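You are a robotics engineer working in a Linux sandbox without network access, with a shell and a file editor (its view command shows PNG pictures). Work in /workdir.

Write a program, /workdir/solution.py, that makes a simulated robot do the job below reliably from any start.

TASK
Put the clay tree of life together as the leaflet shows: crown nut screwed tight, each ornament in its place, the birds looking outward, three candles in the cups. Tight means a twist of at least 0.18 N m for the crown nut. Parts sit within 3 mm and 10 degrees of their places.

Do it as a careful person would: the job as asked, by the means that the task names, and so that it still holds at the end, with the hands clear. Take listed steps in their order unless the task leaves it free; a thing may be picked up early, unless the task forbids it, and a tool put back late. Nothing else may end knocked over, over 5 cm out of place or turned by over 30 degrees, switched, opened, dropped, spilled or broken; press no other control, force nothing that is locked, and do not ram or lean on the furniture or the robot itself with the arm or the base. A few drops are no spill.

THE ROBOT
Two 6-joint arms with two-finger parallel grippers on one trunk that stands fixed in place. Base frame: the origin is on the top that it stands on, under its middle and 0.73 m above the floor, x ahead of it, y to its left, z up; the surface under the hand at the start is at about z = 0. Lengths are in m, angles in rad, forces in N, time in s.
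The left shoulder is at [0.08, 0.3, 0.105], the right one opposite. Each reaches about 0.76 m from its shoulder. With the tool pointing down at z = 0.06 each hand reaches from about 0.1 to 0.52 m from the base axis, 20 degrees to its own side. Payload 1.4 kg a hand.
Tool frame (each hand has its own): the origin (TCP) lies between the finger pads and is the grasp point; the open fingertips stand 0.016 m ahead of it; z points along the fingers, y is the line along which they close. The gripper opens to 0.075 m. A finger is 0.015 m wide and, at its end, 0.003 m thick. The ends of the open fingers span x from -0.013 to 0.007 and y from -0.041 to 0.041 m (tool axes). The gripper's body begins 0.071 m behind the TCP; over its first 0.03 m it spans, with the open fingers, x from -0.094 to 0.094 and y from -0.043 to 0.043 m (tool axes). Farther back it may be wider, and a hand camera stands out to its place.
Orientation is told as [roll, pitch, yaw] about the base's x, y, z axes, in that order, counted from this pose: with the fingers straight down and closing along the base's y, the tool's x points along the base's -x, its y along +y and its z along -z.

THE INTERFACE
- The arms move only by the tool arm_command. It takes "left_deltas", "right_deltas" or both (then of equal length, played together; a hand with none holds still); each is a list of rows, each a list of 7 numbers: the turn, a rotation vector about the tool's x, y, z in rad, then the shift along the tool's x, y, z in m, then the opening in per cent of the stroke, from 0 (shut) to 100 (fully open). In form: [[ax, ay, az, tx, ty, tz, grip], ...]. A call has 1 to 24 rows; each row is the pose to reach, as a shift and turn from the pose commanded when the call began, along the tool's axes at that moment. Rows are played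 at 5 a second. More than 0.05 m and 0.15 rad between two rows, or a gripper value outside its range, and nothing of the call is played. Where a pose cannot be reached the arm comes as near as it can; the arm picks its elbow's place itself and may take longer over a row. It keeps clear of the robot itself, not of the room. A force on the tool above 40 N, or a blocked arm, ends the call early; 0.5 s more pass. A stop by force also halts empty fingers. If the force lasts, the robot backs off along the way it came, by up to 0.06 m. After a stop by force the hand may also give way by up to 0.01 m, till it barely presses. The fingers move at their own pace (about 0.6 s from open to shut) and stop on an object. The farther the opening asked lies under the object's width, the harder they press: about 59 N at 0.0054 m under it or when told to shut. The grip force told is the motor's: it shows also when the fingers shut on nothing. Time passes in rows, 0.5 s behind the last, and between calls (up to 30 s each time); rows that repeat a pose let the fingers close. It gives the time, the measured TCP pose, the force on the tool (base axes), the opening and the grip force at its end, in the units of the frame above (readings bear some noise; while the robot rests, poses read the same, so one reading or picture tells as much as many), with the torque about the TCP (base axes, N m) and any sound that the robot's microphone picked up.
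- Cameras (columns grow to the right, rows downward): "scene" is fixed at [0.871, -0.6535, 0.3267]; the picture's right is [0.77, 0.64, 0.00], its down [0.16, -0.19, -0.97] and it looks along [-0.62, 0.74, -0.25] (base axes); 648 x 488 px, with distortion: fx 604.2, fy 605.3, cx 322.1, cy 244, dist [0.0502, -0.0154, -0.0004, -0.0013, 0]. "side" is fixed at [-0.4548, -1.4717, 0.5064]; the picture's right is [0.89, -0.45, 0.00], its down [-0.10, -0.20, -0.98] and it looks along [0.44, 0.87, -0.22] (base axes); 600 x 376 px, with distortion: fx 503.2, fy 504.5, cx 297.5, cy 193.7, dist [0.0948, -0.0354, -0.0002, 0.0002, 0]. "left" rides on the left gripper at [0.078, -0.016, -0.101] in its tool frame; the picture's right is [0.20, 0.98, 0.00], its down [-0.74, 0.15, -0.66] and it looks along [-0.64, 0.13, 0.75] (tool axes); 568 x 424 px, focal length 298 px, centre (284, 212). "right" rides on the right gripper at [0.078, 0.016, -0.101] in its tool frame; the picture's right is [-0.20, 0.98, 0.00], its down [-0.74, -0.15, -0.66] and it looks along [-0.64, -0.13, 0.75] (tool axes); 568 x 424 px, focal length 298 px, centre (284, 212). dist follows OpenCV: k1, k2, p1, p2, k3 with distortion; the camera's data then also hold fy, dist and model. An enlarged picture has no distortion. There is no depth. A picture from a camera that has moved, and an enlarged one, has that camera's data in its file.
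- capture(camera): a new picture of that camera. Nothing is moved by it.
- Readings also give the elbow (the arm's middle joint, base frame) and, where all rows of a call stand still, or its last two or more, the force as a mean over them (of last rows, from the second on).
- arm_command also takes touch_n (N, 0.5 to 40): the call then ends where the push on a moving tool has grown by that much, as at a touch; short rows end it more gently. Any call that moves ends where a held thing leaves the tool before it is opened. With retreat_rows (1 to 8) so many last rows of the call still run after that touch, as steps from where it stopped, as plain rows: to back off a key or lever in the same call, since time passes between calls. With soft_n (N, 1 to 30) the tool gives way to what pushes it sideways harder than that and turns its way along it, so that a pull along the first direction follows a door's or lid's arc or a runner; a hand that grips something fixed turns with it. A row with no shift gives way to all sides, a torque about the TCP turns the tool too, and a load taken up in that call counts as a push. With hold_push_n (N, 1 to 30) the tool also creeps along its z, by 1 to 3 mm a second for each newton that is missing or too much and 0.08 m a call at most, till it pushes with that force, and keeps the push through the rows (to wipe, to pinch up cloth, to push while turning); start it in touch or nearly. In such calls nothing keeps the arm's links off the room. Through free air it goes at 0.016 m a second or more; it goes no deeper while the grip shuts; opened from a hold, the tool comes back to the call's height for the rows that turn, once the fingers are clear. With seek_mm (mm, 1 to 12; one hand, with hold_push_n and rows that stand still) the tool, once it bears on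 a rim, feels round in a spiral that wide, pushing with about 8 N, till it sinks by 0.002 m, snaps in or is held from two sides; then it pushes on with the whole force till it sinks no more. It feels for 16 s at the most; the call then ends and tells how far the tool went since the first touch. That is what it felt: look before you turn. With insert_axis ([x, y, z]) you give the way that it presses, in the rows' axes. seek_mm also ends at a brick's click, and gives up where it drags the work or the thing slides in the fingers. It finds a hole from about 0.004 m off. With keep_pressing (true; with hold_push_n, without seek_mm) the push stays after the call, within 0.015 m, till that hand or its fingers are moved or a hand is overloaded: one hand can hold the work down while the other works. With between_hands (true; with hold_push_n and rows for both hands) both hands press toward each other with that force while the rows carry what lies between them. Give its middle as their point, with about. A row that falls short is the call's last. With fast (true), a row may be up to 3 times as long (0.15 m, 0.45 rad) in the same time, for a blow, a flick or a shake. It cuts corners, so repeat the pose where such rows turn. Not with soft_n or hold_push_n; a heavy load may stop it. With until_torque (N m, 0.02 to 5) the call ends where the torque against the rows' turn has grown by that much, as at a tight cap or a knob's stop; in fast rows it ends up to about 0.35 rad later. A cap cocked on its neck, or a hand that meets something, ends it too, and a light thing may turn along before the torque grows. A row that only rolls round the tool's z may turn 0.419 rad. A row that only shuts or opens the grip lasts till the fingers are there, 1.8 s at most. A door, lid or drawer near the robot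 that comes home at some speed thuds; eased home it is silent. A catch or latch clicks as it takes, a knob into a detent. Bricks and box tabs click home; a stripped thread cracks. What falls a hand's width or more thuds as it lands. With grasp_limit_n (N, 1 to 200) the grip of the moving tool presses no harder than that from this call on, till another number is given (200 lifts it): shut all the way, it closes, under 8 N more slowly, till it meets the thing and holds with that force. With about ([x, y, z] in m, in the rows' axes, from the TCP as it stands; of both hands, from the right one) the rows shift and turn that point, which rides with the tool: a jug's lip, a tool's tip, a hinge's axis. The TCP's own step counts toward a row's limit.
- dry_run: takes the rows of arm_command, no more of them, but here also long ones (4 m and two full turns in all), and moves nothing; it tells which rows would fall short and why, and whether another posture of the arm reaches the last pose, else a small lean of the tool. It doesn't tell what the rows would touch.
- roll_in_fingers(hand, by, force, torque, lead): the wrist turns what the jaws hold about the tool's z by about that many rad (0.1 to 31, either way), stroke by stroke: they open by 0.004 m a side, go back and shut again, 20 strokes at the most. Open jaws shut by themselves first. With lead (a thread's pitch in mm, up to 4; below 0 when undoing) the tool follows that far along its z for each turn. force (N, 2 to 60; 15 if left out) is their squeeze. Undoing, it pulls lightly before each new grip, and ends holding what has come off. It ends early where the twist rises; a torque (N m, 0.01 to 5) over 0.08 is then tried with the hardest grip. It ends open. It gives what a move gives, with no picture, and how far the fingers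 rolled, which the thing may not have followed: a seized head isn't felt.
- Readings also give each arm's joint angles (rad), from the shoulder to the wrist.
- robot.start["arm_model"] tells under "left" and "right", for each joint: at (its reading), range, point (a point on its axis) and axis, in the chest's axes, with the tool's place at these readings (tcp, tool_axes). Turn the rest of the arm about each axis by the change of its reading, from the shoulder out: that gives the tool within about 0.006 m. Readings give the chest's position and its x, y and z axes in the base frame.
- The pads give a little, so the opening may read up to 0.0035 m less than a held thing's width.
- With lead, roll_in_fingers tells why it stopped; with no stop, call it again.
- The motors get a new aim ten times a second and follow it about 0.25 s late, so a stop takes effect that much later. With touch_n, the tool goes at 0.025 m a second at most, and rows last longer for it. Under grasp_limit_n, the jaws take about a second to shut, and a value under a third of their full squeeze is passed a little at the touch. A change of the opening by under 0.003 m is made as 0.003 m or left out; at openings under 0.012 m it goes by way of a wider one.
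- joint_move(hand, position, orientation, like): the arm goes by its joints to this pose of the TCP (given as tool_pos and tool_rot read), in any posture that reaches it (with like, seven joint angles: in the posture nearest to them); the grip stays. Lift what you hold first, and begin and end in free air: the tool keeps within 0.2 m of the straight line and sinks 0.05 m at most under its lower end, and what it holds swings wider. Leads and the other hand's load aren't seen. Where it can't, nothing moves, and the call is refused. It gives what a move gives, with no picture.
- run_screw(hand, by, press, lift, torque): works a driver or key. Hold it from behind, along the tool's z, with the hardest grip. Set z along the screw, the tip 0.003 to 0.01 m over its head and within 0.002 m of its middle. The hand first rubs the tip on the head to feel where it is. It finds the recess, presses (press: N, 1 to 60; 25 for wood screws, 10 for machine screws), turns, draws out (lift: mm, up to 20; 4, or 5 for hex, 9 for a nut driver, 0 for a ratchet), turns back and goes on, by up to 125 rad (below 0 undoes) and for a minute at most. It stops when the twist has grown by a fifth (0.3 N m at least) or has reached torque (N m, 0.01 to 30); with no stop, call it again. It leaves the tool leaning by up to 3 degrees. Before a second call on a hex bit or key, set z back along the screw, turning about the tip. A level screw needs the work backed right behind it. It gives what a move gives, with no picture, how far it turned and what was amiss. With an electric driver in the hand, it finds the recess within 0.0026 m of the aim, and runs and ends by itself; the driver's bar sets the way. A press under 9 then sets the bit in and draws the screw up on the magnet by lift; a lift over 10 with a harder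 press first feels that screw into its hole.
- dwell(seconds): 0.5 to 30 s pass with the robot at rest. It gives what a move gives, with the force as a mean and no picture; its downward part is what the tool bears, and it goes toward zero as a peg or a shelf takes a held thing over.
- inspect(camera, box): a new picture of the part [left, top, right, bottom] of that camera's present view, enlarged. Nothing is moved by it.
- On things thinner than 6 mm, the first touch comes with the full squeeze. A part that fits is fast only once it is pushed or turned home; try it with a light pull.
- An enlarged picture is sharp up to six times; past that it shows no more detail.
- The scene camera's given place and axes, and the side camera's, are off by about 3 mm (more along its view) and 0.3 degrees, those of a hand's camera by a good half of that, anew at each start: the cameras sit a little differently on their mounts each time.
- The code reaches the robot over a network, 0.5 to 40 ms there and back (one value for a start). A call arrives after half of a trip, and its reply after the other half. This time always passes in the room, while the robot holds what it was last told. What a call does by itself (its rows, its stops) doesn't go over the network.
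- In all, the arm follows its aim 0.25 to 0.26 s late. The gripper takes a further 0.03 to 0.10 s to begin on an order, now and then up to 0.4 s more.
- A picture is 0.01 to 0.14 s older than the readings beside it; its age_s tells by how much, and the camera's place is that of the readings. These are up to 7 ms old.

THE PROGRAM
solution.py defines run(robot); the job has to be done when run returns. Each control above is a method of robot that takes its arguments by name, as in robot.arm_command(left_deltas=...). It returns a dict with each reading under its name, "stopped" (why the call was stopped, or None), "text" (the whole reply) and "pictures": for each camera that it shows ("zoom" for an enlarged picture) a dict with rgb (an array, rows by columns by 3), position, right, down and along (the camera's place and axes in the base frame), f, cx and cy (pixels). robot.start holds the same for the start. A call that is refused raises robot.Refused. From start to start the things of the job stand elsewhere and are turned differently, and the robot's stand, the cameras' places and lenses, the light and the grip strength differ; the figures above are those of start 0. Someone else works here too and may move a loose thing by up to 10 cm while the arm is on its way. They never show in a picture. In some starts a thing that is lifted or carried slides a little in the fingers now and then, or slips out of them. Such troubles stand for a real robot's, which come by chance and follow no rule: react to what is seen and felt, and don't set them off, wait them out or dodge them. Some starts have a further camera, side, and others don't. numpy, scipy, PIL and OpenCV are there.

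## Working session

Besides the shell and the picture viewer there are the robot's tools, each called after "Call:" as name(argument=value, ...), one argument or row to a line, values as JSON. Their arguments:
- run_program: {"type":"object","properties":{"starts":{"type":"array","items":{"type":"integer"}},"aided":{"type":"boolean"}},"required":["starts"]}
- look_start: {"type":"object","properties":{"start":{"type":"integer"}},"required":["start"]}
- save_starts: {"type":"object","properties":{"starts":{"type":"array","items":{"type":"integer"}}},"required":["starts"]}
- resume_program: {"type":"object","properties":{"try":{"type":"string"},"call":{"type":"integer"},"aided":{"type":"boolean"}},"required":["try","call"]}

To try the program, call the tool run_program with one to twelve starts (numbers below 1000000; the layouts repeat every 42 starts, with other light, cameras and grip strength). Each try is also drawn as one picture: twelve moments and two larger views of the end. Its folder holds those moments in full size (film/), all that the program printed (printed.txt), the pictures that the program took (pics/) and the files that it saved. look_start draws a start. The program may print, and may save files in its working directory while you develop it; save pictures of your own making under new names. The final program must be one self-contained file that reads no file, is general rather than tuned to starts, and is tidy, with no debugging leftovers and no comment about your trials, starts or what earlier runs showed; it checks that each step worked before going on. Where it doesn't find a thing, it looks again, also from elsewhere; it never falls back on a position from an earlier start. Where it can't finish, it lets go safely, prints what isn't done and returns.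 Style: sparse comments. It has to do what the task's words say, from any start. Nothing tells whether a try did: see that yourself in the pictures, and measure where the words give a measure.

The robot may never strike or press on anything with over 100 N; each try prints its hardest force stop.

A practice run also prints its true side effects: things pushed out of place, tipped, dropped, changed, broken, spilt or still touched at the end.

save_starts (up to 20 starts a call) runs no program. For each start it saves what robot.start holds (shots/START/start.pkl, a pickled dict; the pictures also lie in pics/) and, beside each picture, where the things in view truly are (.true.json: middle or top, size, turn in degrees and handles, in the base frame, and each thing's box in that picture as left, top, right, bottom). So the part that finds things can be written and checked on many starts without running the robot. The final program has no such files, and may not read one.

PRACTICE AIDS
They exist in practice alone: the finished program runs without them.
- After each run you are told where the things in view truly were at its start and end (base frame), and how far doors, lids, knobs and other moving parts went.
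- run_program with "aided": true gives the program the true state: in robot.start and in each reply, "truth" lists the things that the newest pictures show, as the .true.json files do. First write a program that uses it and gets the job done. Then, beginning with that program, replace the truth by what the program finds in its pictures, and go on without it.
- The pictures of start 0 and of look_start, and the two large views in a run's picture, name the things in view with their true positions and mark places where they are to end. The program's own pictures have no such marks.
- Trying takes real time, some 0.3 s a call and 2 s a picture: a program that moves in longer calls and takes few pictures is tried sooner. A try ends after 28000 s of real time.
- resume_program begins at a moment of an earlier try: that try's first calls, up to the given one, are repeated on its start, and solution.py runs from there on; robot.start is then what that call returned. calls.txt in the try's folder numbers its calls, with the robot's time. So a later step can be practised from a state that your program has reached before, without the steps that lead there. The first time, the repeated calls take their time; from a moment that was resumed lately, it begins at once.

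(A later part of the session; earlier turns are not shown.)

```bash
cd /workdir; cat src/d_world.py src/e_arm.py
```

```text
# ---------------------------------------------------------------- kinds of things

class Field:
    """Distances from a shape, kept on a grid."""

    def __init__(self, shape, cell):
        points = np.vstack([p.points for p in shape])
        self.cell, self.low = cell, points.min(0) - 12 * cell
        solid = np.zeros(np.ceil(np.ptp(points, axis=0) / cell).astype(int) + 25, bool)
        for piece in shape:
            a = ((piece.points.min(0) - self.low) / cell).astype(int)
            b = ((piece.points.max(0) - self.low) / cell).astype(int) + 2
            X = np.moveaxis(np.mgrid[a[0]:b[0], a[1]:b[1], a[2]:b[2]], 0, -1) * cell + self.low
            depth = (X @ piece.planes[:, :3].T + piece.planes[:, 3]).max(-1)
            solid[a[0]:b[0], a[1]:b[1], a[2]:b[2]] |= depth < 0.35 * cell
        self.far = (distance_transform_edt(~solid) * cell).astype(np.float32)
        self.skin = np.argwhere(solid & (distance_transform_edt(solid) < 1.5)) * cell + self.low

    def __call__(self, X):
        at = (X - self.low) / self.cell
        inside = np.clip(at, 0, np.array(self.far.shape) - 1)
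        i = (inside + 0.5).astype(int)
        return self.far[i[..., 0], i[..., 1], i[..., 2]] + 0.8 * self.cell * np.abs(at - inside).max(-1)


def finger_balls():
    balls = []
    for z, x0, x1, thick in ((14.7, -5.5, 6, 2.6), (11.5, -9, 6.3, 3), (8, -12, 6.5, 3.4), (4, -15, 6.8, 3.8), (-1, -19, 7, 4.4),
                             (-7, -23, 7.5, 5.2), (-14, -29, 8, 6.4), (-22, -35, 8.6, 9), (-31, -44, 9.5, 12), (-42, -70, 11, 18),
                             (-55, -94, 14, 26)):
        for x in np.linspace(x0 + thick / 2, x1 - thick / 2, int((x1 - x0 - thick) / (thick + 2)) + 2):
            balls.append((x, thick / 2, z, thick / 2))
    return np.array(balls) * MM


FINGER_BALLS = finger_balls()
TOPPLE = 0.006
HAND = {1: finger(1), -1: finger(-1), 0: palm()}


def hand_balls(hand, opening):
    """Balls (x, y, z, radius) in the tool's frame that fill the fingers, the gripper and its camera."""
    s = SIDE[hand]
    body = [(x, y, -88, 19) for x in (-78, -55, -30, -4) for y in (-27, 0, 27)] + [(-44, 0, z, 34) for z in (-120, -150)]
    camera = [(x, -s * x / 5, -112, 9) for x in (5, 20, 35, 50)] + [(80, -s * 16, -108, 20)]
    one = FINGER_BALLS + [0, opening / 2, 0, 0]
    return np.vstack([np.array(camera + body) * MM, one, one * [1, -1, 1, 1]])


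# A way to hold a part: the tool's pose in the part's frame, the width there, and how awkward it is.
Hold = namedtuple("Hold", "grasp width awkward")


def between_pads(X):
    """Middle and width of the points (tool's frame) that the pads would close on; no width unless it is a sure hold."""
    beyond = np.max([X[:, 2] - 0.016, X[:, 0] - 0.006, 0.6 * X[:, 2] - 0.8 * X[:, 0] - 0.014], 0)
    inner, outer = X[beyond < -0.002], X[beyond < 0.001]
    if len(inner) < 20 or np.ptp(outer[:, 1]) > np.ptp(inner[:, 1]) + 0.0015:
        return 0.0, 0.0
    low, high = outer[:, 1].min(), outer[:, 1].max()
    apart = cdist(outer[outer[:, 1] < low + 0.0007, ::2], outer[outer[:, 1] > high - 0.0007, ::2]).min()
    return (low + high) / 2, (high - low) * (apart < 0.12 * (high - low))


def grips(centre, width, tilts, depths, frames=(np.eye(3),), ease=0.0):
    """Ways to hold a place (mm) on a part. A tilt above 0 lowers the camera; depth is how far the place lies from
    the TCP toward the fingertips."""
    found = []
    for frame, tilt, depth in itertools.product(frames, tilts, depths):
        R = frame @ DOWN @ spin(1, -tilt * DEG)
        place = (np.array(centre) - R @ [-2 + depth / 6, 0, depth]) * MM
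        found.append(Hold(pose(R, place), width * MM, ease + abs(tilt - 15) / 90 + (depth - min(depths)) / 20))
    return found


class Kind:
    """A sort of thing. Copies are its turns about z that look alike; rests and leans are the tilts (degrees) at which
    it may lie, leans only by chance; shank is the length (mm) that goes into its host. Lays are the poses in which
    it may be set down, each with how unwelcome it is."""

    def __init__(self, name, shape, colour=None, cell=1.0, copies=1, holds=(), rests=(0,), leans=(), shank=0.0, squeeze=25):
        self.name, self.shape, self.colour = name, shape, colour
        self.shank, self.squeeze = shank * MM, squeeze
        self.points = np.vstack([p.points for p in shape])
        self.centre = (self.points.min(0) + self.points.max(0)) / 2
        self.radius = float(np.linalg.norm(self.points - self.centre, axis=1).max())
        self.field = Field(shape, cell * MM)
        skin = self.field.skin
        self.area = 0.27 * len(skin) * (cell * MM) ** 2
        self.balls = skin[np.unique((skin / (3.5 * cell * MM + 0.002)).round(), axis=0, return_index=True)[1]]
        self.round = copies > 2
        self.copies = pose(spin(2, np.arange(copies) * 2 * np.pi / copies))
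        self.rests = [self.resting(spin(0, tilt * DEG)) for tilt in rests]
        self.snap = 0.22 if leans else 0.4
        self.pinned = shank == 15
        self.lays = [(rest, 0.5 if tilt else 6.0 * self.pinned) for tilt, rest in zip(rests, self.rests) if tilt != 180] * 2
        self.lays += [(shifted(self.resting(spin(0, (tilt + off) * DEG)), TOPPLE * EZ), 2.5)
                      for tilt in rests for off in (-11, 11) if tilt % 180]
        self.attitudes = [self.resting(spin(2, yaw * DEG) @ spin(0, tilt * DEG)) for tilt in (*rests, *leans)
                          for yaw in range(0, 360 if tilt % 180 else max(360 // copies, 45), 15)]
        self.holds = [h for h in holds if self.closes(h)]

    def closes(self, hold):
        balls = hand_balls("left", hold.width + 4 * MM)
        return (self.field(apply(hold.grasp, balls[:, :3])) - balls[:, 3]).min() > 0

    def spare_holds(self, T):
        """Further ways to shift it as it lies in this pose: from above, wherever two faces oppose each other."""
        skin, found = apply(T, self.field.skin), []
        for yaw, tilt in itertools.product(range(0, 360, 15), range(-45, 46, 15)):
            R = spin(2, yaw * DEG) @ DOWN @ spin(1, -tilt * DEG)
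            tip = np.r_[apply(T, self.centre)[:2], skin[:, 2].min() + 0.003 + 0.006 * abs(R[2, 0])]
            sure = []
            for shift in np.arange(-0.024, 0.025, 0.003):
                tool = pose(R, tip + shift * unit(R[:, 0] * [1, 1, 0]) - 0.016 * R[:, 2])
                middle, width = between_pads(apply(inv(tool), skin))
                awkward = 1.0 + abs(tilt) / 90 + 20 * abs(shift) + 50 * max(width - 0.03, 0)
                if 0.003 < width < 0.055:
                    sure.append(Hold(inv(T) @ tool @ pose(None, middle * EY), 0.002 * np.round(width / 0.002), awkward))
            found += sorted(filter(self.closes, sure), key=lambda hold: hold.awkward)[:1]
        return found

    def resting(self, R):
        """The pose in which it stands turned by R on the table, its middle over the origin."""
        middle = R @ self.centre
        return pose(R, [-middle[0], -middle[1], -(self.points @ R[2]).min()])

    def apart(self, A, B):
        """The angle between two attitudes, as far as they can be told apart."""
        if self.round:
            return angle(A[:3, 2], B[:3, 2])
        return norm(gap(self.like(A, B), B)[:3])

    def like(self, T, model):
        """Of the poses that look the same as T, the one that is turned most like the model."""
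        M = T[:3, :3].T @ model[:3, :3]
        a, step = np.arctan2(M[1, 0] - M[0, 1], M[0, 0] + M[1, 1]), 2 * np.pi / len(self.copies)
        return T @ pose(spin(2, a if self.round else step * np.round(a / step)))

    def settled(self, T):
        """A measured pose made level and set on the table, where it nearly is so."""
        up, middle = T[2, :3], apply(T, self.centre)
        for rest in self.rests:
            true = rest[2, :3]
            if self.round:
                true = spin(2, np.arctan2(up[1], up[0]) - np.arctan2(true[1], true[0])) @ true
            if angle(true, up) < self.snap:
                T = nudged(T, np.r_[turn_of(swing(T[:3, :3] @ true, EZ)), 0, 0, 0], middle)
        low = apply(T, self.points)[:, 2].min()
        return shifted(T, -low * EZ) if low < 0.004 else T


def make_kinds():
    steep, any_way = range(-60, 61, 10), [*range(-60, 61, 10), -135, -120, -105, -90, -75, 75, 90, 105, 120, 135]
    both = [spin(2, 0.0), spin(2, np.pi)]

    def across(slope):
        return [spin(1, -slope * DEG) @ spin(2, a) for a in (np.pi / 2, -np.pi / 2)]

    flat = [s * t for s in (-1, 1) for t in (50, 60, 70, 80, 90, 100)]
    perch = (grips((2, 0, 28.5), 14, range(-120, 121, 15), (3, 9), both)
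             + grips((-16, 0, 37), 8.6, flat, (8, 11, 13), across(44), 0.2)
             + grips((2.5, 0, 26), 24.5, flat, (8, 11, 13), across(20), 0.6))
    ornament = dict(copies=24, shank=15)
    kinds = [
        Kind("foot", foot(), BLUE, 2, 2, holds=grips((0, 0, 112), 5.6, range(-90, 91, 10), (2,))
             + grips((0, 0, 112), 9, range(-90, 91, 10), (2,), [spin(2, np.pi / 2)]), squeeze=200),
        Kind("long bough", long_bough(), BLUE, 1.5, 2, leans=(90,), squeeze=200,
             holds=grips((48, 0, 31), 7, steep, (4,)) + grips((-48, 0, 31), 7, steep, (4,), ease=0.4)),
        Kind("short bough", short_bough(), BLUE, 1, 2, leans=(90,), holds=grips((0, 0, 14), 33.2, steep, (5, 9)), squeeze=40),
        Kind("bead", bead(), ORANGE, copies=24, holds=grips((0, 0, 21), 34, any_way, (2, 8)), rests=(0, 90)),
        Kind("crown nut", nut(), YELLOW, copies=24, holds=grips((0, 0, 25), 30, any_way, (2, 8)), rests=(0, 90, 180), shank=10),
        Kind("candle", candle(), PURPLE, copies=24, rests=(0, 90), shank=16,
             holds=grips((0, 0, 46), 18, any_way, (3, 8, 11)) + grips((0, 0, 34), 18, steep, (3, 8, 11), ease=0.1)),
        Kind("pomegranate", pomegranate(), RED, holds=grips((0, 0, 26.6), 28, any_way, (3, 8)), rests=(0, 68), leans=(95, 146), **ornament),
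        Kind("cactus", cactus(), GREEN, holds=grips((0, 0, 33), 24.5, any_way, (3, 8)), rests=(0, 91), leans=(128,), **ornament)]
    for name, colour in (("pink flower", PINK), ("orange flower", ORANGE)):
        kinds.append(Kind(name, flower(colour), colour, holds=grips((0, 0, 26.7), 29.5, any_way, (3, 8)),
                          rests=(0, 59, 93, 180), leans=(160,), **ornament))
    for name, colour in (("teal bird", TEAL), ("yellow bird", YELLOW)):
        kinds.append(Kind(name, bird(colour), colour, holds=perch, rests=(90, -90), leans=(0, 65, -65, 115, -115), shank=15))
    kinds += [Kind("leaflet", leaflet(), cell=4), Kind("pin rack", rack(60, 115), cell=2), Kind("candle rack", rack(30, 85), cell=2),
              Kind("arm mount", arm_mount(), cell=3), Kind("pole", pole(), cell=4)]
    return {kind.name: kind for kind in kinds}


class Thing:
    """A thing on the table or on its host; one that was seen only once keeps that patch."""

    def __init__(self, kind, T=np.eye(4), glimpse=None):
        self.kind, self.pose, self.glimpse = kind, T, glimpse
        self.host = None

    @property
    def points(self):
        return apply(self.pose, self.kind.points)

    @property
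    def centre(self):
        return apply(self.pose, self.kind.centre)

    @property
    def balls(self):
        return apply(self.pose, self.kind.balls)

    def carried_by(self, other):
        return self is other or (self.host is not None and self.host.carried_by(other))


def distances(things, X, radii):
    """How far each set of balls (X: sets, balls, 3) stays from the things; no more than 0.04 m is told."""
    flat = X.reshape(-1, 3)
    radii = np.broadcast_to(radii, X.shape[:-1]).ravel()
    least = np.full(len(flat), 0.04)
    low, high = (flat - radii[:, None] - 0.04).T.copy(), (flat + radii[:, None] + 0.04).T.copy()
    for thing in things:
        a, b = thing.points.min(0), thing.points.max(0)
        i = np.flatnonzero((low[2] < b[2]) & (low[1] < b[1]) & (high[1] > a[1]) & (low[0] < b[0]) & (high[0] > a[0]))
        if len(i):
            least[i] = np.minimum(least[i], thing.kind.field(apply(inv(thing.pose), flat[i])) - radii[i])
    return least.reshape(X.shape[:-1]).min(-1)


LINK_RADII = np.array([40, 40, 48, 44, 36, 34, 34, 34, 42, 40, 38, 36]) * MM


def link_balls(points, axes):
    """Middles of the balls that fill upper arm, forearm and wrist, from the joints' points and axes."""
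    def between(a, b, shares):
        return a[..., None, :] + np.array(shares)[:, None] * (b - a)[..., None, :]
    shoulder, elbow, knuckle, wrist = (points[..., j, :] for j in (1, 2, 3, 4))
    crook = elbow + 0.06 * np.cross(unit(knuckle - elbow), axes[..., 2, :])
    return np.concatenate([between(shoulder, elbow, (0.55, 0.77, 1)), between(crook, knuckle, np.linspace(0, 1, 6)),
                           between(knuckle, wrist, (0.5, 1)), (wrist + 0.044 * axes[..., 4, :])[..., None, :]], -2)


# ---------------------------------------------------------------- arms

STROKE = 0.075
FRICTION_LAG = np.array([0.7, 3.0, 2.5, 7.0, 6.5, 6.5]) * 1e-3
# What the readings hide: joint offsets, sag per N m, turn and shift of the camera, turn and shift of the base.
FLAWS = np.r_[np.zeros(7), 1.1e-3, 1.1e-3, [0.012] * 3, np.zeros(12)]
FLAW_SPREAD = np.r_[[0.015] * 3, [0.05] * 3, 1e-5, 4e-4, 4e-4, [4e-3] * 3, [3e-3] * 3, [1.5e-3] * 3, [0.01] * 3, [8e-3] * 3]


def gravity_torques(hand, q):
    T, points, axes = chain(hand, q)
    masses = [(1, 1.4, (points[..., 1, :] + points[..., 2, :]) / 2), (2, 1.0, (points[..., 2, :] + points[..., 3, :]) / 2),
              (3, 0.8, (points[..., 3, :] + points[..., 4, :]) / 2), (5, 0.78, (T @ [-0.033, 0, -0.101, 1])[..., :3])]
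    torques = np.zeros(np.shape(q))
    for last, mass, at in masses:
        lever = at[..., None, :] - points
        torques += (np.arange(6) <= last) * 9.81 * mass * (lever[..., 0] * axes[..., 1] - lever[..., 1] * axes[..., 0])
    return torques


class Arm:
    """One arm, moved and read in true joints and poses."""

    def __init__(self, robot, hand):
        self.robot, self.hand = robot, hand
        self.side = SIDE[hand]
        self.home = np.array([0.35 * self.side, -0.3, 1.5, 1.2, 0, 0])
        self.grip, self.load, self.held, self.trail = STROKE, None, np.eye(4), self.home
        self.bias, self.sense = np.zeros(6), np.zeros(6)
        self.reply = self.read(robot.start)
        self.aim = forward(hand, self.reading)
        self.wide = View(robot.capture(camera=hand)["pictures"][hand])
        self.told_lens = inv(self.aim) @ self.wide.pose
        self.screen = painted(self.wide, self.fingers(self.aim), 1) >= 0
        self.window = ~grown(np.pad(self.screen[1:-1, 1:-1], 1, constant_values=True), 26)
        self.sightings = []
        self.assume(FLAWS)

    def assume(self, flaws):
        self.flaws = flaws
        self.lens = nudged(np.eye(4), flaws[12:18]) @ self.told_lens
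        self.base = nudged(np.eye(4), flaws[18:], BASE[self.hand])

    def read(self, reply):
        R = Rotation.from_euler("xyz", reply[self.hand + "_tool_rot"]).as_matrix() @ DOWN
        self.reading = inverse(self.hand, pose(R, reply[self.hand + "_tool_pos"]))[0]
        self.opening = reply[self.hand + "_grip_width"]
        return reply

    def hidden(self, q):
        return self.flaws[:6] + self.flaws[6:12] * gravity_torques(self.hand, q)

    @property
    def q(self):
        return self.reading + self.hidden(self.reading)

    @property
    def tool(self):
        return self.forward(self.q)

    def forward(self, q):
        return self.base @ forward(self.hand, q)

    def solve(self, T):
        q, room = inverse(self.hand, inv(self.base) @ T)
        told = q - self.flaws[:6]
        return q, np.minimum(room, np.minimum(told - JOINT_LOW, JOINT_HIGH - told).min(-1))

    def balls(self, q, opening):
        """Middles and radii of the balls that fill links and hand, with a margin for all but the fingers."""
        T, points, axes = chain(self.hand, q)
        hand = hand_balls(self.hand, opening)
        X = np.concatenate([link_balls(points, axes), apply(T, hand[:, :3])], -2)
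        return apply(self.base, X), np.r_[LINK_RADII + 0.008, hand[:, 3] + np.clip(hand[:, 3] - 0.005, 0, 0.005)]

    def fingers(self, tool=None):
        tool = self.tool if tool is None else tool
        return [(shape, tool @ pose(None, [0, side * self.opening / 2, 0])) for side, shape in HAND.items()]

    def look(self, around=None, margin=0.0):
        """A picture, enlarged on the given points if there are any."""
        if around is None:
            view = View(self.robot.capture(camera=self.hand)["pictures"][self.hand])
        else:
            X, size = np.maximum(apply(inv(self.tool @ self.lens), around), [-9, -9, 0.03]), self.wide.size
            uv = np.clip(self.wide.pixels(X), 0, size)
            share = np.clip(((np.ptp(uv, axis=0) + 2 * margin * self.wide.f / X[:, 2].mean()) / size).max(), 1 / 6, 1)
            low = np.clip((uv.min(0) + uv.max(0) - share * size) / 2, 0, (1 - share) * size)
            box = [int(v) for v in np.r_[low, low + share * size]]
            view = View(self.robot.inspect(camera=self.hand, box=box)["pictures"]["zoom"])
        self.reading = inverse(self.hand, view.pose @ inv(self.told_lens))[0]
        view.pose = self.camera(self.reading)
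        return view

    def camera(self, reading):
        return self.forward(reading + self.hidden(reading)) @ self.lens

    def has_in_view(self, cameras, X):
        """Which points each camera pose shows from near by, clear of the open hand and of the picture's edges."""
        local = apply(inv(cameras), X)
        at = np.clip(self.wide.pixels(local), 0, self.wide.size - 1).astype(int)
        return self.window[at[..., 1], at[..., 0]] & (local[..., 2] > 0.1) & (np.linalg.norm(local, axis=-1) < 0.58)

    def jump(self, q):
        """Goes to a posture by the robot's own path, which also sets the command anew."""
        told = q - self.hidden(q)
        self.sense = np.sign(told - self.reading)
        self.aim = forward(self.hand, told)
        angles = Rotation.from_matrix(self.aim[:3, :3] @ DOWN).as_euler("xyz")
        self.read(self.robot.joint_move(hand=self.hand, position=self.aim[:3, 3].tolist(), orientation=angles.tolist(),
                                        like=joints_to_reading(self.hand, told)))
        self.bias = np.zeros(6)

    def send(self, aims, **options):
        """Plays commanded tool poses; tells whether they ran to their end."""
        lead = gap(self.aim, aims[0])
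        count = int(max(norm(lead[:3]) / 0.14, norm(lead[3:]) / 0.048)) + 1
        aims = [nudged(self.aim, lead * k / count) for k in range(1, count)] + aims
        for first in range(0, len(aims), 24):
            part = aims[first:first + 24]
            rows = [[*turn_of(D[:3, :3]).tolist(), *D[:3, 3].tolist(), float(np.clip(100 * self.grip / STROKE, 0, 100))]
                    for D in inv(self.aim) @ np.array(part)]
            self.reply = self.read(self.robot.arm_command(**{self.hand + "_deltas": rows}, **options))
            self.aim = part[-1]
            if self.reply["stopped"]:
                self.aim = forward(self.hand, self.reading + self.bias)
                return False
        return True

    def follow(self, postures, pace=1.0, rest=1, free=True, **options):
        """Goes through postures, ahead of the joints' friction. Only a move that ends in free air shows the sag."""
        corners = np.vstack([self.q, postures])
        path = np.vstack([np.linspace(a, b, int(np.abs(b - a).max() / 0.02) + 1, endpoint=False)
                          for a, b in zip(corners, corners[1:])] + [corners[-1]])
        T = forward(self.hand, path)
        turns = Rotation.from_matrix(T[1:, :3, :3] @ np.swapaxes(T[:-1, :3, :3], 1, 2)).magnitude()
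        effort = np.max([np.linalg.norm(np.diff(T[:, :3, 3], axis=0), axis=1) / 0.042, turns / 0.118,
                         np.abs(np.diff(path, axis=0)).max(1) / 0.16], 0)
        done = np.r_[0, np.cumsum(effort / pace + 1e-9)]
        for count in itertools.count(1):
            steps = np.minimum(1, np.minimum(np.arange(1, count + 1) * 0.6, np.arange(count, 0, -1) * 0.4))
            if steps.sum() >= done[-1]:
                break
        rows = np.array([np.interp(np.cumsum(steps) / steps.sum() * done[-1], done, joint) for joint in path.T]).T
        rows -= self.hidden(rows - self.flaws[:6])
        aims, anchor = [], self.reading
        for q in rows:
            moved = ((q - anchor) * self.sense > 0) | (np.abs(q - anchor) > 0.3 * FRICTION_LAG)
            self.sense, anchor = np.where(moved, np.sign(q - anchor), self.sense), np.where(moved, q, anchor)
            aims.append(forward(self.hand, np.clip(anchor + self.bias + FRICTION_LAG * self.sense, JOINT_LOW, JOINT_HIGH)))
        whole = self.send(aims + aims[-1:] * rest, **options)
        if whole and free:
            self.bias += 0.7 * np.clip(anchor - self.reading, -0.05, 0.05)
        return whole

    def line(self, T, pace=0.5, about=None, **options):
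        """Goes straight to a tool pose; about is a point of the tool that is to move straight."""
        start, about = self.tool, np.zeros(3) if about is None else about
        x = np.r_[gap(start, T)[:3], apply(T, about) - apply(start, about)]
        count = int(max(norm(x[:3]) / 0.05, norm(x[3:]) / 0.008)) + 1
        poses = np.array([nudged(start, x * k / count, apply(start, about)) for k in range(1, count + 1)])
        return self.follow(np.clip(self.solve(poses)[0], JOINT_LOW, JOINT_HIGH), pace, **options)

    def settle(self, T, tolerance, about=None, tries=3, **options):
        about = np.zeros(3) if about is None else about
        for _ in range(tries):
            if norm(apply(T, about) - apply(self.tool, about)) < tolerance and norm(gap(self.tool, T)[:3]) < 0.03:
                break
            if not self.line(T, 0.4, about, **options):
                return False
        return True

    def jaws(self, opening, squeeze=None, rows=1):
        self.grip = min(opening, STROKE)
        self.send([self.aim] * rows, **({} if squeeze is None else {"grasp_limit_n": squeeze}))


def calibrate(arm, foot, movable):
    """Finds the arm's flaws from its sightings (joint readings, the foot's pose in the camera's frame, weights, and where
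    the foot stood, None if where it is now). Returns the foot's pose, which may shift only if it is movable, and the
    worst of the sightings' misses, in standard deviations."""
    readings, seen, weights, stood = zip(*arm.sightings)
    readings, middle = np.array(readings), pose(None, foot.kind.centre)
    torques, seen = gravity_torques(arm.hand, readings), np.array(seen) @ middle
    whitening = np.swapaxes(np.linalg.cholesky(inv(inv(weights) + inv(information(2.5e-3, 6e-4)))), 1, 2)
    spread = np.r_[FLAW_SPREAD, np.array([0.3, 0.05, 0.05]) * (1 if movable else 1e-4)]

    def placed(x):
        return nudged(foot.pose, np.r_[0, 0, x[24:], 0])

    def misses(y):
        x = y * spread
        arm.assume(FLAWS + x[:24])
        found = arm.forward(readings + arm.flaws[:6] + arm.flaws[6:12] * torques) @ arm.lens @ seen
        true = np.array([placed(x) if T is None else T for T in stood]) @ middle
        off = np.c_[Rotation.from_matrix((found @ inv(true))[:, :3, :3]).as_rotvec(), (found - true)[:, :3, 3]]
        off = (whitening @ off[..., None])[..., 0]
        return np.r_[(off / (1 + (off ** 2).sum(1, keepdims=True) / 40) ** 0.25).ravel(), y]

    y = least_squares(misses, np.r_[(arm.flaws - FLAWS) / FLAW_SPREAD, 0, 0, 0], max_nfev=15).x
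    worst = np.linalg.norm(misses(y)[:-len(y)].reshape(-1, 6), axis=1).max()
    return placed(y * spread), worst
```

```bash
cd /workdir; cat src/f_plan.py src/g_eyes.py
```

```text
# ---------------------------------------------------------------- planning

BACK = 0.045
SLACK = 0.015
JOINT_EFFORT = np.array([1.5, 1.5, 1.2, 0.7, 0.7, 0.5])


class Limb:
    """An arm in some postures, as an obstacle."""
    colour = None

    def __init__(self, arm, postures, margin):
        X, radii = arm.balls(np.array(postures), arm.opening)
        keep = (radii > 0.008) | (np.arange(len(radii)) % 3 == 0)
        self.middles, self.radii = X[:, keep].reshape(-1, 3), np.tile(radii[keep] + margin, len(X))
        self.points = np.vstack([self.middles - 0.09, self.middles + 0.09])

    def field(self, X):
        return np.concatenate([(cdist(x, self.middles) - self.radii).min(1) for x in np.array_split(X, len(X) // 4000 + 1)])


class Unseen:
    """The room that unknown things might fill: under a floor, and beyond the fence round the kit or else far ahead."""
    name, colour, points = "unseen", None, np.array([[-2, -2, 0], [2, 2, 0.3]])

    def __init__(self):
        self.floor, self.fence = -1.0, None

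    def beyond(self, X):
        return (X[..., :2] @ self.fence[:, :2].T + self.fence[:, 2]).max(-1)

    def field(self, X):
        z = X[:, 2]
        far = 0.87 * (0.43 - X[:, 0]) + 0.5 * z if self.fence is None else 0.8 * z + 0.6 * (0.06 - self.beyond(X))
        return np.minimum(np.maximum(far, z - 0.29), z - self.floor)


def clearance(arm, Q, opening, things, load=None):
    """How far links, hand and load (a kind, its pose in the tool's frame) keep from things, table and upper arm."""
    X, radii = arm.balls(Q, opening)
    body = slice(len(LINK_RADII) - 2, len(LINK_RADII) + 19)
    own = (np.linalg.norm(X[:, body, None] - X[:, None, :3], axis=-1) - radii[body, None] - radii[:3]).min((1, 2))
    least = np.min([distances(things, X, radii), 2.5 * (X[..., 2] - radii).min(1) + 0.001, own], 0)
    if load is not None:
        X = apply(arm.forward(Q) @ load[1], load[0].balls)
        least = np.min([least, distances(things, X, 0.002), X[..., 2].min(1)], 0)
    return least


def stations(arm, holds, poses, rise, things, wanted=None):
    """For each hold and each pose of a part, the cost of taking it there and lifting it by rise, or the reverse."""
    grasps, widths, _ = map(np.array, zip(*holds))
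    tools = poses[None] @ grasps[:, None]
    stops = [tools, tools @ pose(None, -BACK * EZ), shifted(tools, rise * EZ)]
    Q, room = arm.solve(np.array(stops))
    room = room.min(0)
    ok = (room > 0.01) & (np.abs(Q - Q[0]).max((0, -1)) < 1.0)
    if wanted is not None:
        ok &= wanted[:, None]
    clear = np.zeros(ok.shape)
    for width in np.unique(widths):
        pick = np.nonzero(ok & (widths == width)[:, None])
        least = np.full(len(pick[0]), 0.04)
        for stop, share, opening in ((0, 1, SLACK), (1, 0.45, SLACK), (1, 1, SLACK), (2, 0.4, 0), (2, 1, 0)):
            live = least > 0.0005
            if live.any():
                q = (1 - share) * Q[0][pick][live] + share * Q[stop][pick][live]
                least[live] = np.minimum(least[live], clearance(arm, q, width + opening, things))
        clear[pick] = least
    reach = np.linalg.norm(tools[..., :2, 3] - arm.base[:2, 3], axis=-1)
    cost = 0.04 / np.maximum(room, 0.01) + 0.005 / np.maximum(clear, 5e-4) + 0.15 * np.abs(Q[0, ..., 4]) + 0.04 * Q[0, ..., 5] ** 2
    return np.where(clear > 0.0005, cost + 3 * np.maximum(reach - 0.42, 0), np.inf)


def find_path(arm, goal, opening, things, doubts, load, rng):
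    """Postures that lead to the goal at a safe distance from things and from doubtful room, or None.
    Only near an end that lies closer to either may the way do so too."""
    ends = np.array([arm.q, goal])
    tools, slope = arm.forward(ends), 0.5
    tight = [clearance(arm, ends, opening, group, load) for group in (things, doubts)]

    def free(Q):
        away, ok = cdist(arm.forward(Q)[:, :3, 3], tools[:, :3, 3]), np.ones(len(Q), bool)
        for group, least, gain in zip((things, doubts), tight, (0.18, slope)):
            need = np.minimum(0.6 * least, least) - 0.001 + np.where(least < 0, gain, 0.18) * away
            ok &= clearance(arm, Q, opening, group, load) > np.minimum(need.min(1), 0.022)
        return ok

    def passable(a, b):
        Q = np.linspace(a, b, int(norm((b - a) * JOINT_EFFORT) / 0.045) + 3)[1:-1]
        return free(Q[::4]).all() and free(Q).all()

    if passable(*ends):
        return ends[1:]
    above = arm.solve(np.array([shifted(T, h * EZ) for T in tools for h in (0.04, 0.09, 0.15)]))[0]
    for count, spread, slope in ((60, 0.15, 0.5), (150, 0.3, 0.4), (400, 0.6, 0.18)):
        along = np.clip(rng.uniform(-0.4, 1.4, (count, 1)), 0, 1)
        nodes = ends[0] + along * (ends[1] - ends[0]) + rng.normal(size=(count, 6)) * rng.uniform(0, spread, (count, 1))
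        nodes[:, 1] -= rng.uniform(0, 2 * spread + 0.2, count)
        nodes = np.clip(np.vstack([nodes, above, arm.trail]), JOINT_LOW + 0.12, JOINT_HIGH - 0.12)
        nodes = np.vstack([ends, nodes[free(nodes) & (arm.solve(arm.forward(nodes))[1] > 0.03)]])
        lengths = cdist(nodes * JOINT_EFFORT, nodes * JOINT_EFFORT) + 0.1
        tried = np.zeros(lengths.shape, bool)
        for _ in range(2 * count):
            far, before = dijkstra(lengths, indices=1, return_predecessors=True)
            if far[0] > 1e3:
                break
            way = [0]
            while way[-1] != 1:
                way.append(before[way[-1]])
            for a, b in zip(way, way[1:]):
                if not tried[a, b] and not passable(nodes[a], nodes[b]):
                    lengths[a, b] = lengths[b, a] = 1e6
                    break
                tried[a, b] = True
            else:
                return nodes[way[1:]]
    return None


# ---------------------------------------------------------------- moving about and looking

WIDE, NARROW = (12, 8, 5, 3, 2, 1), (6, 4, 2, 1, 0.6)
LOOKOUTS = [(0.22, 0.08), (0.42, 0.1), (0.32, 0.34), (0.2, 0.5), (0.42, 0.4), (0.15, 0.2)]


class Trouble(Exception):
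    """A step did not go as planned."""


class NoWay(Trouble):
    """No safe move was found, and nothing has moved."""


class Table:
    """The arms and the things on the table, as far as they are known. Shades only keep the arms away."""

    def __init__(self, robot):
        self.robot = robot
        self.rng = np.random.default_rng(1)
        self.kinds = make_kinds()
        self.kit = []
        self.arms = [Arm(robot, hand) for hand in HANDS]
        self.foot = Thing(self.kinds["foot"], pose(spin(2, -np.pi / 2), [0.3, 0, 0]))
        self.things, self.fixtures, self.shades, self.unseen = [self.foot], [], [], Thing(Unseen())
        self.glances, self.lost_at = [], self.foot.centre

    def other(self, arm):
        return self.arms[arm is self.arms[0]]

    def fixed(self):
        mounts = [Thing(self.kinds["arm mount"], arm.base @ pose(None, BASE[arm.hand])) for arm in self.arms]
        return mounts + [Thing(self.kinds["pole"])] + self.fixtures

    def standing(self, *without):
        return self.fixed() + [t for t in self.things if not any(t.carried_by(w) for w in without)]

    def obstacles(self, *without):
        return self.standing(*without) + self.shades + [self.unseen]

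    def neighbour(self, arm, postures=None, margin=0.015):
        other = self.other(arm)
        return [Thing(Limb(other, [other.q] if postures is None else postures, margin))]

    @contextmanager
    def wary(self, floor):
        """Keeps the arms above what may stand anywhere."""
        before, self.unseen.kind.floor = self.unseen.kind.floor, floor
        try:
            yield
        finally:
            self.unseen.kind.floor = before

    def move(self, thing, T):
        change = T @ inv(thing.pose)
        for t in self.things:
            if t.carried_by(thing):
                t.pose = change @ t.pose
                t.pose[:3, :3] = turn(turn_of(t.pose[:3, :3]))

    def forget(self, thing):
        self.lost_at = thing.centre * [1, 1, 0]
        self.things = [t for t in self.things if t is self.foot or not t.carried_by(thing)]

    def follow_up(self, arm, whole):
        """After a move: the load has gone along, unless it has left the fingers."""
        if arm.load:
            thing = arm.load
            self.move(thing, arm.tool @ arm.held)
            if not whole:
                arm.jaws(0, rows=5)
            if arm.opening < 0.001:
                arm.load = None
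                self.forget(thing)
                raise Trouble(f"the {thing.kind.name} left the fingers")
        if not whole:
            raise Trouble("the arm was stopped")

    def travel(self, arm, q, may_clear=True):
        """Moves an arm to a posture; the other arm goes home first if it is in the way and may be sent."""
        load, opening = arm.load and (arm.load.kind, arm.held), arm.opening if arm.load else arm.grip
        if may_clear and distances(self.neighbour(arm, margin=0.05), *arm.balls(np.linspace(arm.q, q, 8), opening)).min() < 0.02:
            self.park(self.other(arm))
        path = find_path(arm, q, opening, self.standing(arm.load) + self.neighbour(arm), self.shades + [self.unseen], load, self.rng)
        if path is not None:
            arm.trail = np.vstack([arm.q, path])
            self.follow_up(arm, arm.follow(path, rest=2))
        elif may_clear:
            self.park(self.other(arm), False)
            self.travel(arm, q, False)
        else:
            raise NoWay("no free way for the arm")

    def park(self, arm, may_clear=True):
        if np.abs(arm.q - arm.home).max() > 0.1:
            try:
                self.travel(arm, arm.home, False)
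            except NoWay:
                if not may_clear:
                    raise
                self.park(self.other(arm), False)
                self.travel(arm, arm.home, False)

    def visit(self, arm, q, opening=STROKE, may_clear=True):
        """Takes an empty hand to a posture and opens it as soon as there is room; tells whether there was a way."""
        if clearance(arm, arm.q[None], opening, self.standing())[0] > 0.005:
            arm.grip = opening
        try:
            self.travel(arm, q, may_clear)
        except NoWay:
            return False
        if arm.grip != opening:
            arm.jaws(opening)
        return True

    def viewpoints(self, arm, target, near, far, without=(), steep=(25, 90), beside=None, count=4000):
        """Postures in which the camera has the target in plain view, and the directions it looks along.
        The other arm is taken to be at home unless its postures are given."""
        rng, out = self.rng, target - BASE[arm.hand]
        slope = np.arcsin(rng.uniform(*np.sin(np.radians(steep)), count))
        R = spin(2, rng.normal(np.arctan2(out[1], out[0]), 1.2, count)) @ spin(1, np.pi / 2 + slope)
        R = R @ spin(2, rng.normal(np.pi / 2, 1.0, count))
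        eyes = target - R[..., 2] * rng.uniform(near, far, (count, 1))
        Q, room = arm.solve(pose(R @ spin(0, -rng.uniform(0.2, 0.35, count)), eyes) @ inv(arm.lens))
        Q, eyes = Q[room > 0.1][:count // 8], eyes[room > 0.1][:count // 8]
        if not len(Q):
            return Q, eyes
        beside = [self.other(arm).home] if beside is None else beside
        rays = unit(eyes - target)
        sight = target + rays[:, None] * np.geomspace(0.012, 0.85 * np.linalg.norm(eyes - target, axis=1), 24).T[..., None]
        links = arm.balls(Q, STROKE)[0][:, :len(LINK_RADII) - 3]
        ok = np.linalg.norm(sight[:, :, None] - links[:, None], axis=-1).min((1, 2)) > 0.07
        ok &= distances(self.standing(*without) + self.neighbour(arm, beside[:1], -0.004), sight, 0.0) > 0.005
        ok &= clearance(arm, Q, STROKE, self.obstacles() + self.neighbour(arm, beside)) > 0.025
        return Q[ok], -rays[ok]

    def look(self, arm, around=None, margin=0.0):
        view = arm.look(around, margin)
        view.hands = [o for a in self.arms for shape, T in a.fingers() for o in outlines(view, shape, T)]
        return view

    def around(self, point, radius, without=None):
        """Shapes and poses of the parts and racks near a point."""
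        things = self.things + [t for t in self.fixtures if "rack" in t.kind.name]
        return [(t.kind.shape, t.pose) for t in things if t is not without and norm(t.centre - point) < t.kind.radius + radius]

    def fit(self, views, thing, belief, reaches, start=None):
        start = thing.pose if start is None else start
        if thing.kind.round:
            belief = belief.copy()
            belief[:3, :3] = inv(inv(belief[:3, :3]) + 0.05 * np.outer(start[:3, 2], start[:3, 2]))
        return Fit(views, thing.kind, start, belief, self.around(thing.centre, thing.kind.radius + 0.08, thing), reaches)

    # ------------------------------------------------------------ the foot, and the arms' flaws

    def glance(self, arm, point):
        """A wide picture of a point from above, as far as the arm can get one."""
        Q, rays = self.viewpoints(arm, point, 0.28, 0.55, self.things, (45, 90))
        if len(Q):
            self.visit(arm, Q[np.argmin(np.linalg.norm((Q - arm.q) * JOINT_EFFORT, axis=1) + 3 * rays[:, 2])])
        return self.look(arm)

    def spot_foot(self, arm, view):
        """Looks straight at the foot if the picture shows it, and takes its pose from it and the parts on it."""
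        foot, before = self.foot, self.foot.pose
        score, spot = find_disc(view)
        if score < 0.2 or spot[1] * arm.side < -0.15 and not self.other(arm).load:
            return False
        if not arm.has_in_view(view.pose, foot.kind.balls + spot).all():
            spot = find_disc(self.glance(arm, spot))[1]
        view, tree = self.look(arm, foot.kind.points + spot, 0.02), copy.copy(foot.kind)
        tree.shape = [Piece(p.colour, apply(inv(before) @ t.pose, p.points) / MM)
                      for t in self.things if t.carried_by(foot) for p in t.kind.shape]
        belief = information([0.05, 0.05, 0.3], [0.015, 0.015, 0.002])
        fits = [Fit([view], tree, pose(spin(2, yaw), spot), belief, [], WIDE) for yaw in heading(before) + np.arange(-75, 91, 15) * DEG]
        self.move(foot, max(fits, key=lambda fit: fit.score).pose)
        best = self.fit([view], foot, information([0.05, 0.05, 0.01], 0.002), NARROW[2:])
        found = foot.kind.like(levelled(best.pose, foot.kind.centre / 4), before)
        moved = best.score > 0.5 and np.abs(apply(found, foot.kind.points) - apply(before, foot.kind.points)).max() > 0.004
        self.move(foot, found if moved else before)
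        return best.score > 0.5

    def find_foot(self):
        """Looks for the foot where it was, then along the table."""
        arms = sorted((arm for arm in self.arms if not arm.load), key=lambda arm: norm(BASE[arm.hand] - self.foot.centre))
        spots = [(arm, self.foot.centre * [1, 1, 0]) for arm in arms]
        spots += [(arm, np.array([x, y * arm.side, 0])) for x, y in LOOKOUTS for arm in arms]
        with self.wary(0.155):
            if not any(self.spot_foot(arm, self.glance(arm, spot)) for arm, spot in spots * 2):
                raise Trouble("the foot is not to be found")

    def learn(self, arm, movable, count):
        """Learns the arm's flaws by looking at the foot from many sides; tells whether the sightings agree."""
        foot, visited, wanted = self.foot, [], len(arm.sightings) + count
        self.park(self.other(arm))
        for _ in range(2 * count + 1):
            Q = np.vstack([self.viewpoints(arm, foot.centre, 0.2, far, [foot], (20, 90))[0] for far in (0.3, 0.45, 0.7)])
            if len(arm.sightings) == wanted or not len(Q):
                break
            distance = np.linalg.norm((arm.forward(Q) @ arm.lens)[:, :3, 3] - foot.centre, axis=1)
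            tips = arm.forward(Q)[:, :3, 3]
            merit = -4 * distance - 0.15 * np.linalg.norm((Q - arm.q) * JOINT_EFFORT, axis=1)
            merit -= 1.0 * ((tips[:, 2] < 0.18) & (np.linalg.norm((tips - foot.centre)[:, :2], axis=1) < 0.16))
            if visited:
                merit += cdist(Q * [2, 1, 1, 1.3, 1.3, 0.6], np.array(visited) * [2, 1, 1, 1.3, 1.3, 0.6]).min(1)
            visited.append(Q[np.argmax(merit)])
            if self.visit(arm, visited[-1]):
                view = self.look(arm, foot.points, 0.01 if len(arm.sightings) > 1 else 0.05)
                fit = self.fit([view], foot, information(0.12, 0.04), (35, 25, 16, 10, 6, 4, 2, 1))
                if fit.score < 0.25:
                    return False
                if fit.score > 0.45:
                    arm.sightings.append([arm.reading, inv(view.pose) @ fit.pose, fit.weights, None])
                    stand, worst = calibrate(arm, foot, movable)
                    if worst > 6:
                        return False
                    self.move(foot, stand)
        return len(arm.sightings) >= 4

    def learn_both(self, count):
        """Both arms learn from the foot; they start afresh if it has not stood still meanwhile."""
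        for _ in range(4):
            near, far = sorted(self.arms, key=lambda arm: norm(BASE[arm.hand] - self.foot.centre))
            before = [(arm.flaws, len(arm.sightings)) for arm in self.arms]
            if self.learn(near, True, count) and self.learn(far, False, count) and self.learn(near, False, 1):
                for sighting in near.sightings + far.sightings:
                    sighting[3] = self.foot.pose if sighting[3] is None else sighting[3]
                return
            for arm, (flaws, kept) in zip(self.arms, before):
                arm.assume(flaws)
                del arm.sightings[kept:]
            self.find_foot()
        raise Trouble("the foot could not be seen well enough")

    # ------------------------------------------------------------ searching

    def patches(self, arm, view, shrink, point, without=None):
        screens = arm.fingers() + [(t.kind.shape, t.pose) for t in self.fixtures if t.kind.name == "leaflet"]
        view.slack = 0.0015
        return find_patches(view, self.around(point, 2, without), screens, shrink, view.scale(point))

    def close_up(self, arm, points, kinds, without=None):
        """The patches that might be one of the kinds, in an enlarged picture of these points."""
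        view, middle = self.look(arm, points, 0.022), (points.min(0) + points.max(0)) / 2
        reach = (0.5 * np.ptp(points, axis=0).max() + 0.015) * view.scale(middle)
        return [p for p in self.patches(arm, view, 4, middle, without)
                if any(p.might_be(k) for k in kinds) and norm(p.middle - view.project(middle)) < reach][:4]

    def identify(self, arm, patch, kinds):
        """Adds the thing that a patch of a wide picture shows, if it is of one of the kinds."""
        rays = patch.view.direction(patch.pixels)
        points = patch.view.pose[:3, 3] + rays * norm(patch.point - patch.view.pose[:3, 3])
        others = self.around(patch.point, 0.2)
        found = [(*recognise([p], [k for k in kinds if p.might_be(k)], others), p) for p in self.close_up(arm, points, kinds)]
        for score, kind, T, patch in sorted(found, key=lambda f: -f[0]):
            if score > 0.55 and np.mean(distances(self.things, apply(T, kind.balls)[:, None], 0.0) < 0.001) < 0.1:
                self.things.append(Thing(kind, kind.settled(T), patch))
                return

    def confirm(self, arm, thing):
        """Holds a second view against the first. A thing that it does not bear out is forgotten."""
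        first, others = thing.glimpse, self.around(thing.centre, 0.2, thing)
        kinds = [k for k in self.missing(True) if first.might_be(k)]
        found = [recognise([first, second], [k for k in kinds if second.might_be(k)], others)
                 for second in self.close_up(arm, thing.points, [thing.kind], thing)]
        score, kind, T = max(found, key=lambda f: f[0], default=(0, None, None))
        if score > 0.6:
            thing.kind, thing.pose, thing.glimpse = kind, kind.settled(T), None
        else:
            self.things.remove(thing)

    def missing(self, sure=False):
        """The kinds of which the table has too few."""
        found = [t.kind for t in self.things if not (sure and t.glimpse)]
        return [kind for kind in dict.fromkeys(self.kit) if found.count(kind) < self.kit.count(kind)]

    @staticmethod
    def shows(arm, cameras, X, before):
        """Which points the cameras show from above, and from another direction than before."""
        rays = unit(X - cameras[..., None, :3, 3])
        return arm.has_in_view(cameras, X) & (rays[..., 2] < -0.55) & ((rays * before).sum(-1) < 0.93)

    def next_view(self, X, worth, before):
        """Sends an arm where most of the points' worth is in view. Points that no arm gets to see lose worth."""
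        best = (0, None, None)
        for arm in self.arms:
            chance = worth ** 2 * (np.linalg.norm(X - BASE[arm.hand], axis=1) < 0.66) + 1e-12
            for k in self.rng.choice(len(X), 3, p=chance / chance.sum()):
                Q = self.viewpoints(arm, X[k], 0.22, 0.5, self.things, (35, 90), count=2000)[0][:80]
                if not len(Q):
                    worth[k] *= 0.6
                    continue
                gain = self.shows(arm, arm.forward(Q) @ arm.lens, X, before) @ worth
                gain = gain / (2.5 + np.linalg.norm((Q - arm.q) * JOINT_EFFORT, axis=1))
                best = max(best, (gain.max(), arm, Q[np.argmax(gain)]), key=lambda b: b[0])
        return best[1] if best[1] and self.visit(*best[1:]) else None

    def search(self, near, spread):
        """Looks over the table, beginning round a point, till every part of the kit is seen from two sides."""
        cells = np.mgrid[0.0:0.68:0.03, -0.75:0.68:0.03, 0.015:0.02].reshape(3, -1).T
        cells = cells[distances([t for t in self.fixed() if "rack" not in t.kind.name], cells[:, None], 0.0) > 0.006]
        worth, leads = 1 / (1 + (np.linalg.norm(cells - near, axis=1) / spread) ** 3), np.zeros(len(cells))
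        for _ in range(45):
            if not self.missing(True):
                break
            unsure = [t for t in self.things if t.glimpse]
            X = np.vstack([cells] + [t.centre for t in unsure])
            before = np.vstack([0 * cells] + [t.glimpse.view.direction(t.glimpse.middle) for t in unsure])
            worth /= worth.max()
            wanted = (worth + leads) * (1 if self.missing() else 0.001)
            wanted, start = np.r_[wanted, np.full(len(unsure), 10.0)], wanted + 1e-15
            arm = self.next_view(X, wanted, before)
            fade = wanted[:len(cells)] / start
            if arm:
                view = self.look(arm)
                self.glances.append((arm, arm.reading, view))
                shown = self.shows(arm, view.pose, X, before)
                sight = X[:, None] + np.linspace(0.03, 0.5, 16)[:, None] * (view.pose[:3, 3] - X[:, None])
                fade *= np.where(shown, np.where(distances(self.things + self.fixtures, sight, 0.0) > 0.008, 0.03, 0.4), 1)[:len(cells)]
            worth, leads = worth * fade, leads * fade * 0.8
            if arm:
                for k, thing in enumerate(unsure, len(cells)):
                    if shown[k] and distances([t for t in self.things if t is not thing], sight[k:k + 1], 0.0)[0] > 0.008:
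                        self.confirm(arm, thing)
                for point in self.scan(arm, view, cells):
                    leads[np.argmin(np.linalg.norm(cells - point, axis=1))] = 6
        self.things = [t for t in self.things if not t.glimpse or t.kind in self.missing(True)]

    def scan(self, arm, view, cells):
        """Identifies what is new in a wide picture; returns the places of patches at its edges."""
        leads = []
        for patch in self.patches(arm, view, 1, view.pose[:3, 3] * [1, 1, 0]):
            kinds = [k for k in self.missing(True) if patch.might_be(k)]
            known = distances(self.things, patch.point[None, None], 0.0)[0] < 0.001
            if kinds and not known and np.linalg.norm(cells - patch.point, axis=1).min() < 0.04:
                if self.shows(arm, view.pose, patch.point[None], 0)[0]:
                    self.identify(arm, patch, kinds)
                else:
                    leads.append(patch.point)
        return leads

    def find_fixtures(self):
        """Finds the leaflet and the racks in the wide pictures taken so far."""
        for arm, reading, view in self.glances:
            view.pose = arm.camera(reading)
        views, masks, self.fixtures = [g[2] for g in self.glances], [g[0].screen for g in self.glances], []
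        for name, least in (("leaflet", 0.15), ("pin rack", 0.55), ("candle rack", 0.55)):
            kind = self.kinds[name]
            (x0, y0, _), (x1, y1, top) = kind.points.min(0), kind.points.max(0)
            near, far, low = (0.4, 0.15, 0.002) if name == "leaflet" else (0.1, x1, top)
            corners = np.array([(x0, y0, low), (x0, y1, low), (far, y1, top), (far, y0, top)])
            spots = np.mgrid[near:0.66:0.009, -0.7:0.6:0.009, 0:1].reshape(3, -1).T
            spots = spots[distances([self.foot] + self.fixtures, spots[:, None] + corners / 2 - [0, 0, 0.003], 0.0) > 0.005]
            score, T = find_board(views, masks, corners, pose(np.tile(np.eye(3), (len(spots), 1, 1)), spots))
            if score > least:
                self.fixtures.append(Thing(kind, T))

    def fence_in(self):
        self.unseen.kind.fence = ConvexHull(np.vstack([t.points for t in self.standing()])[:, :2]).equations

    def survey(self):
        """Finds the foot, learns the arms by it, then finds the fixtures and the parts."""
        with self.wary(0.155):
            for (x, y), arm in itertools.product(LOOKOUTS[2::-1], self.arms):
                view = self.glance(arm, np.array([x, y * arm.side, 0]))
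                self.glances.append((arm, arm.reading, view))
            self.move(self.foot, pose(self.foot.pose[:3, :3], max((find_disc(g[2]) for g in self.glances), key=lambda f: f[0])[1]))
        self.find_foot()
        with self.wary(0.085):
            self.learn_both(6)
            self.find_fixtures()
            self.search(self.foot.centre, 0.45)
        self.find_fixtures()
        self.fence_in()
```

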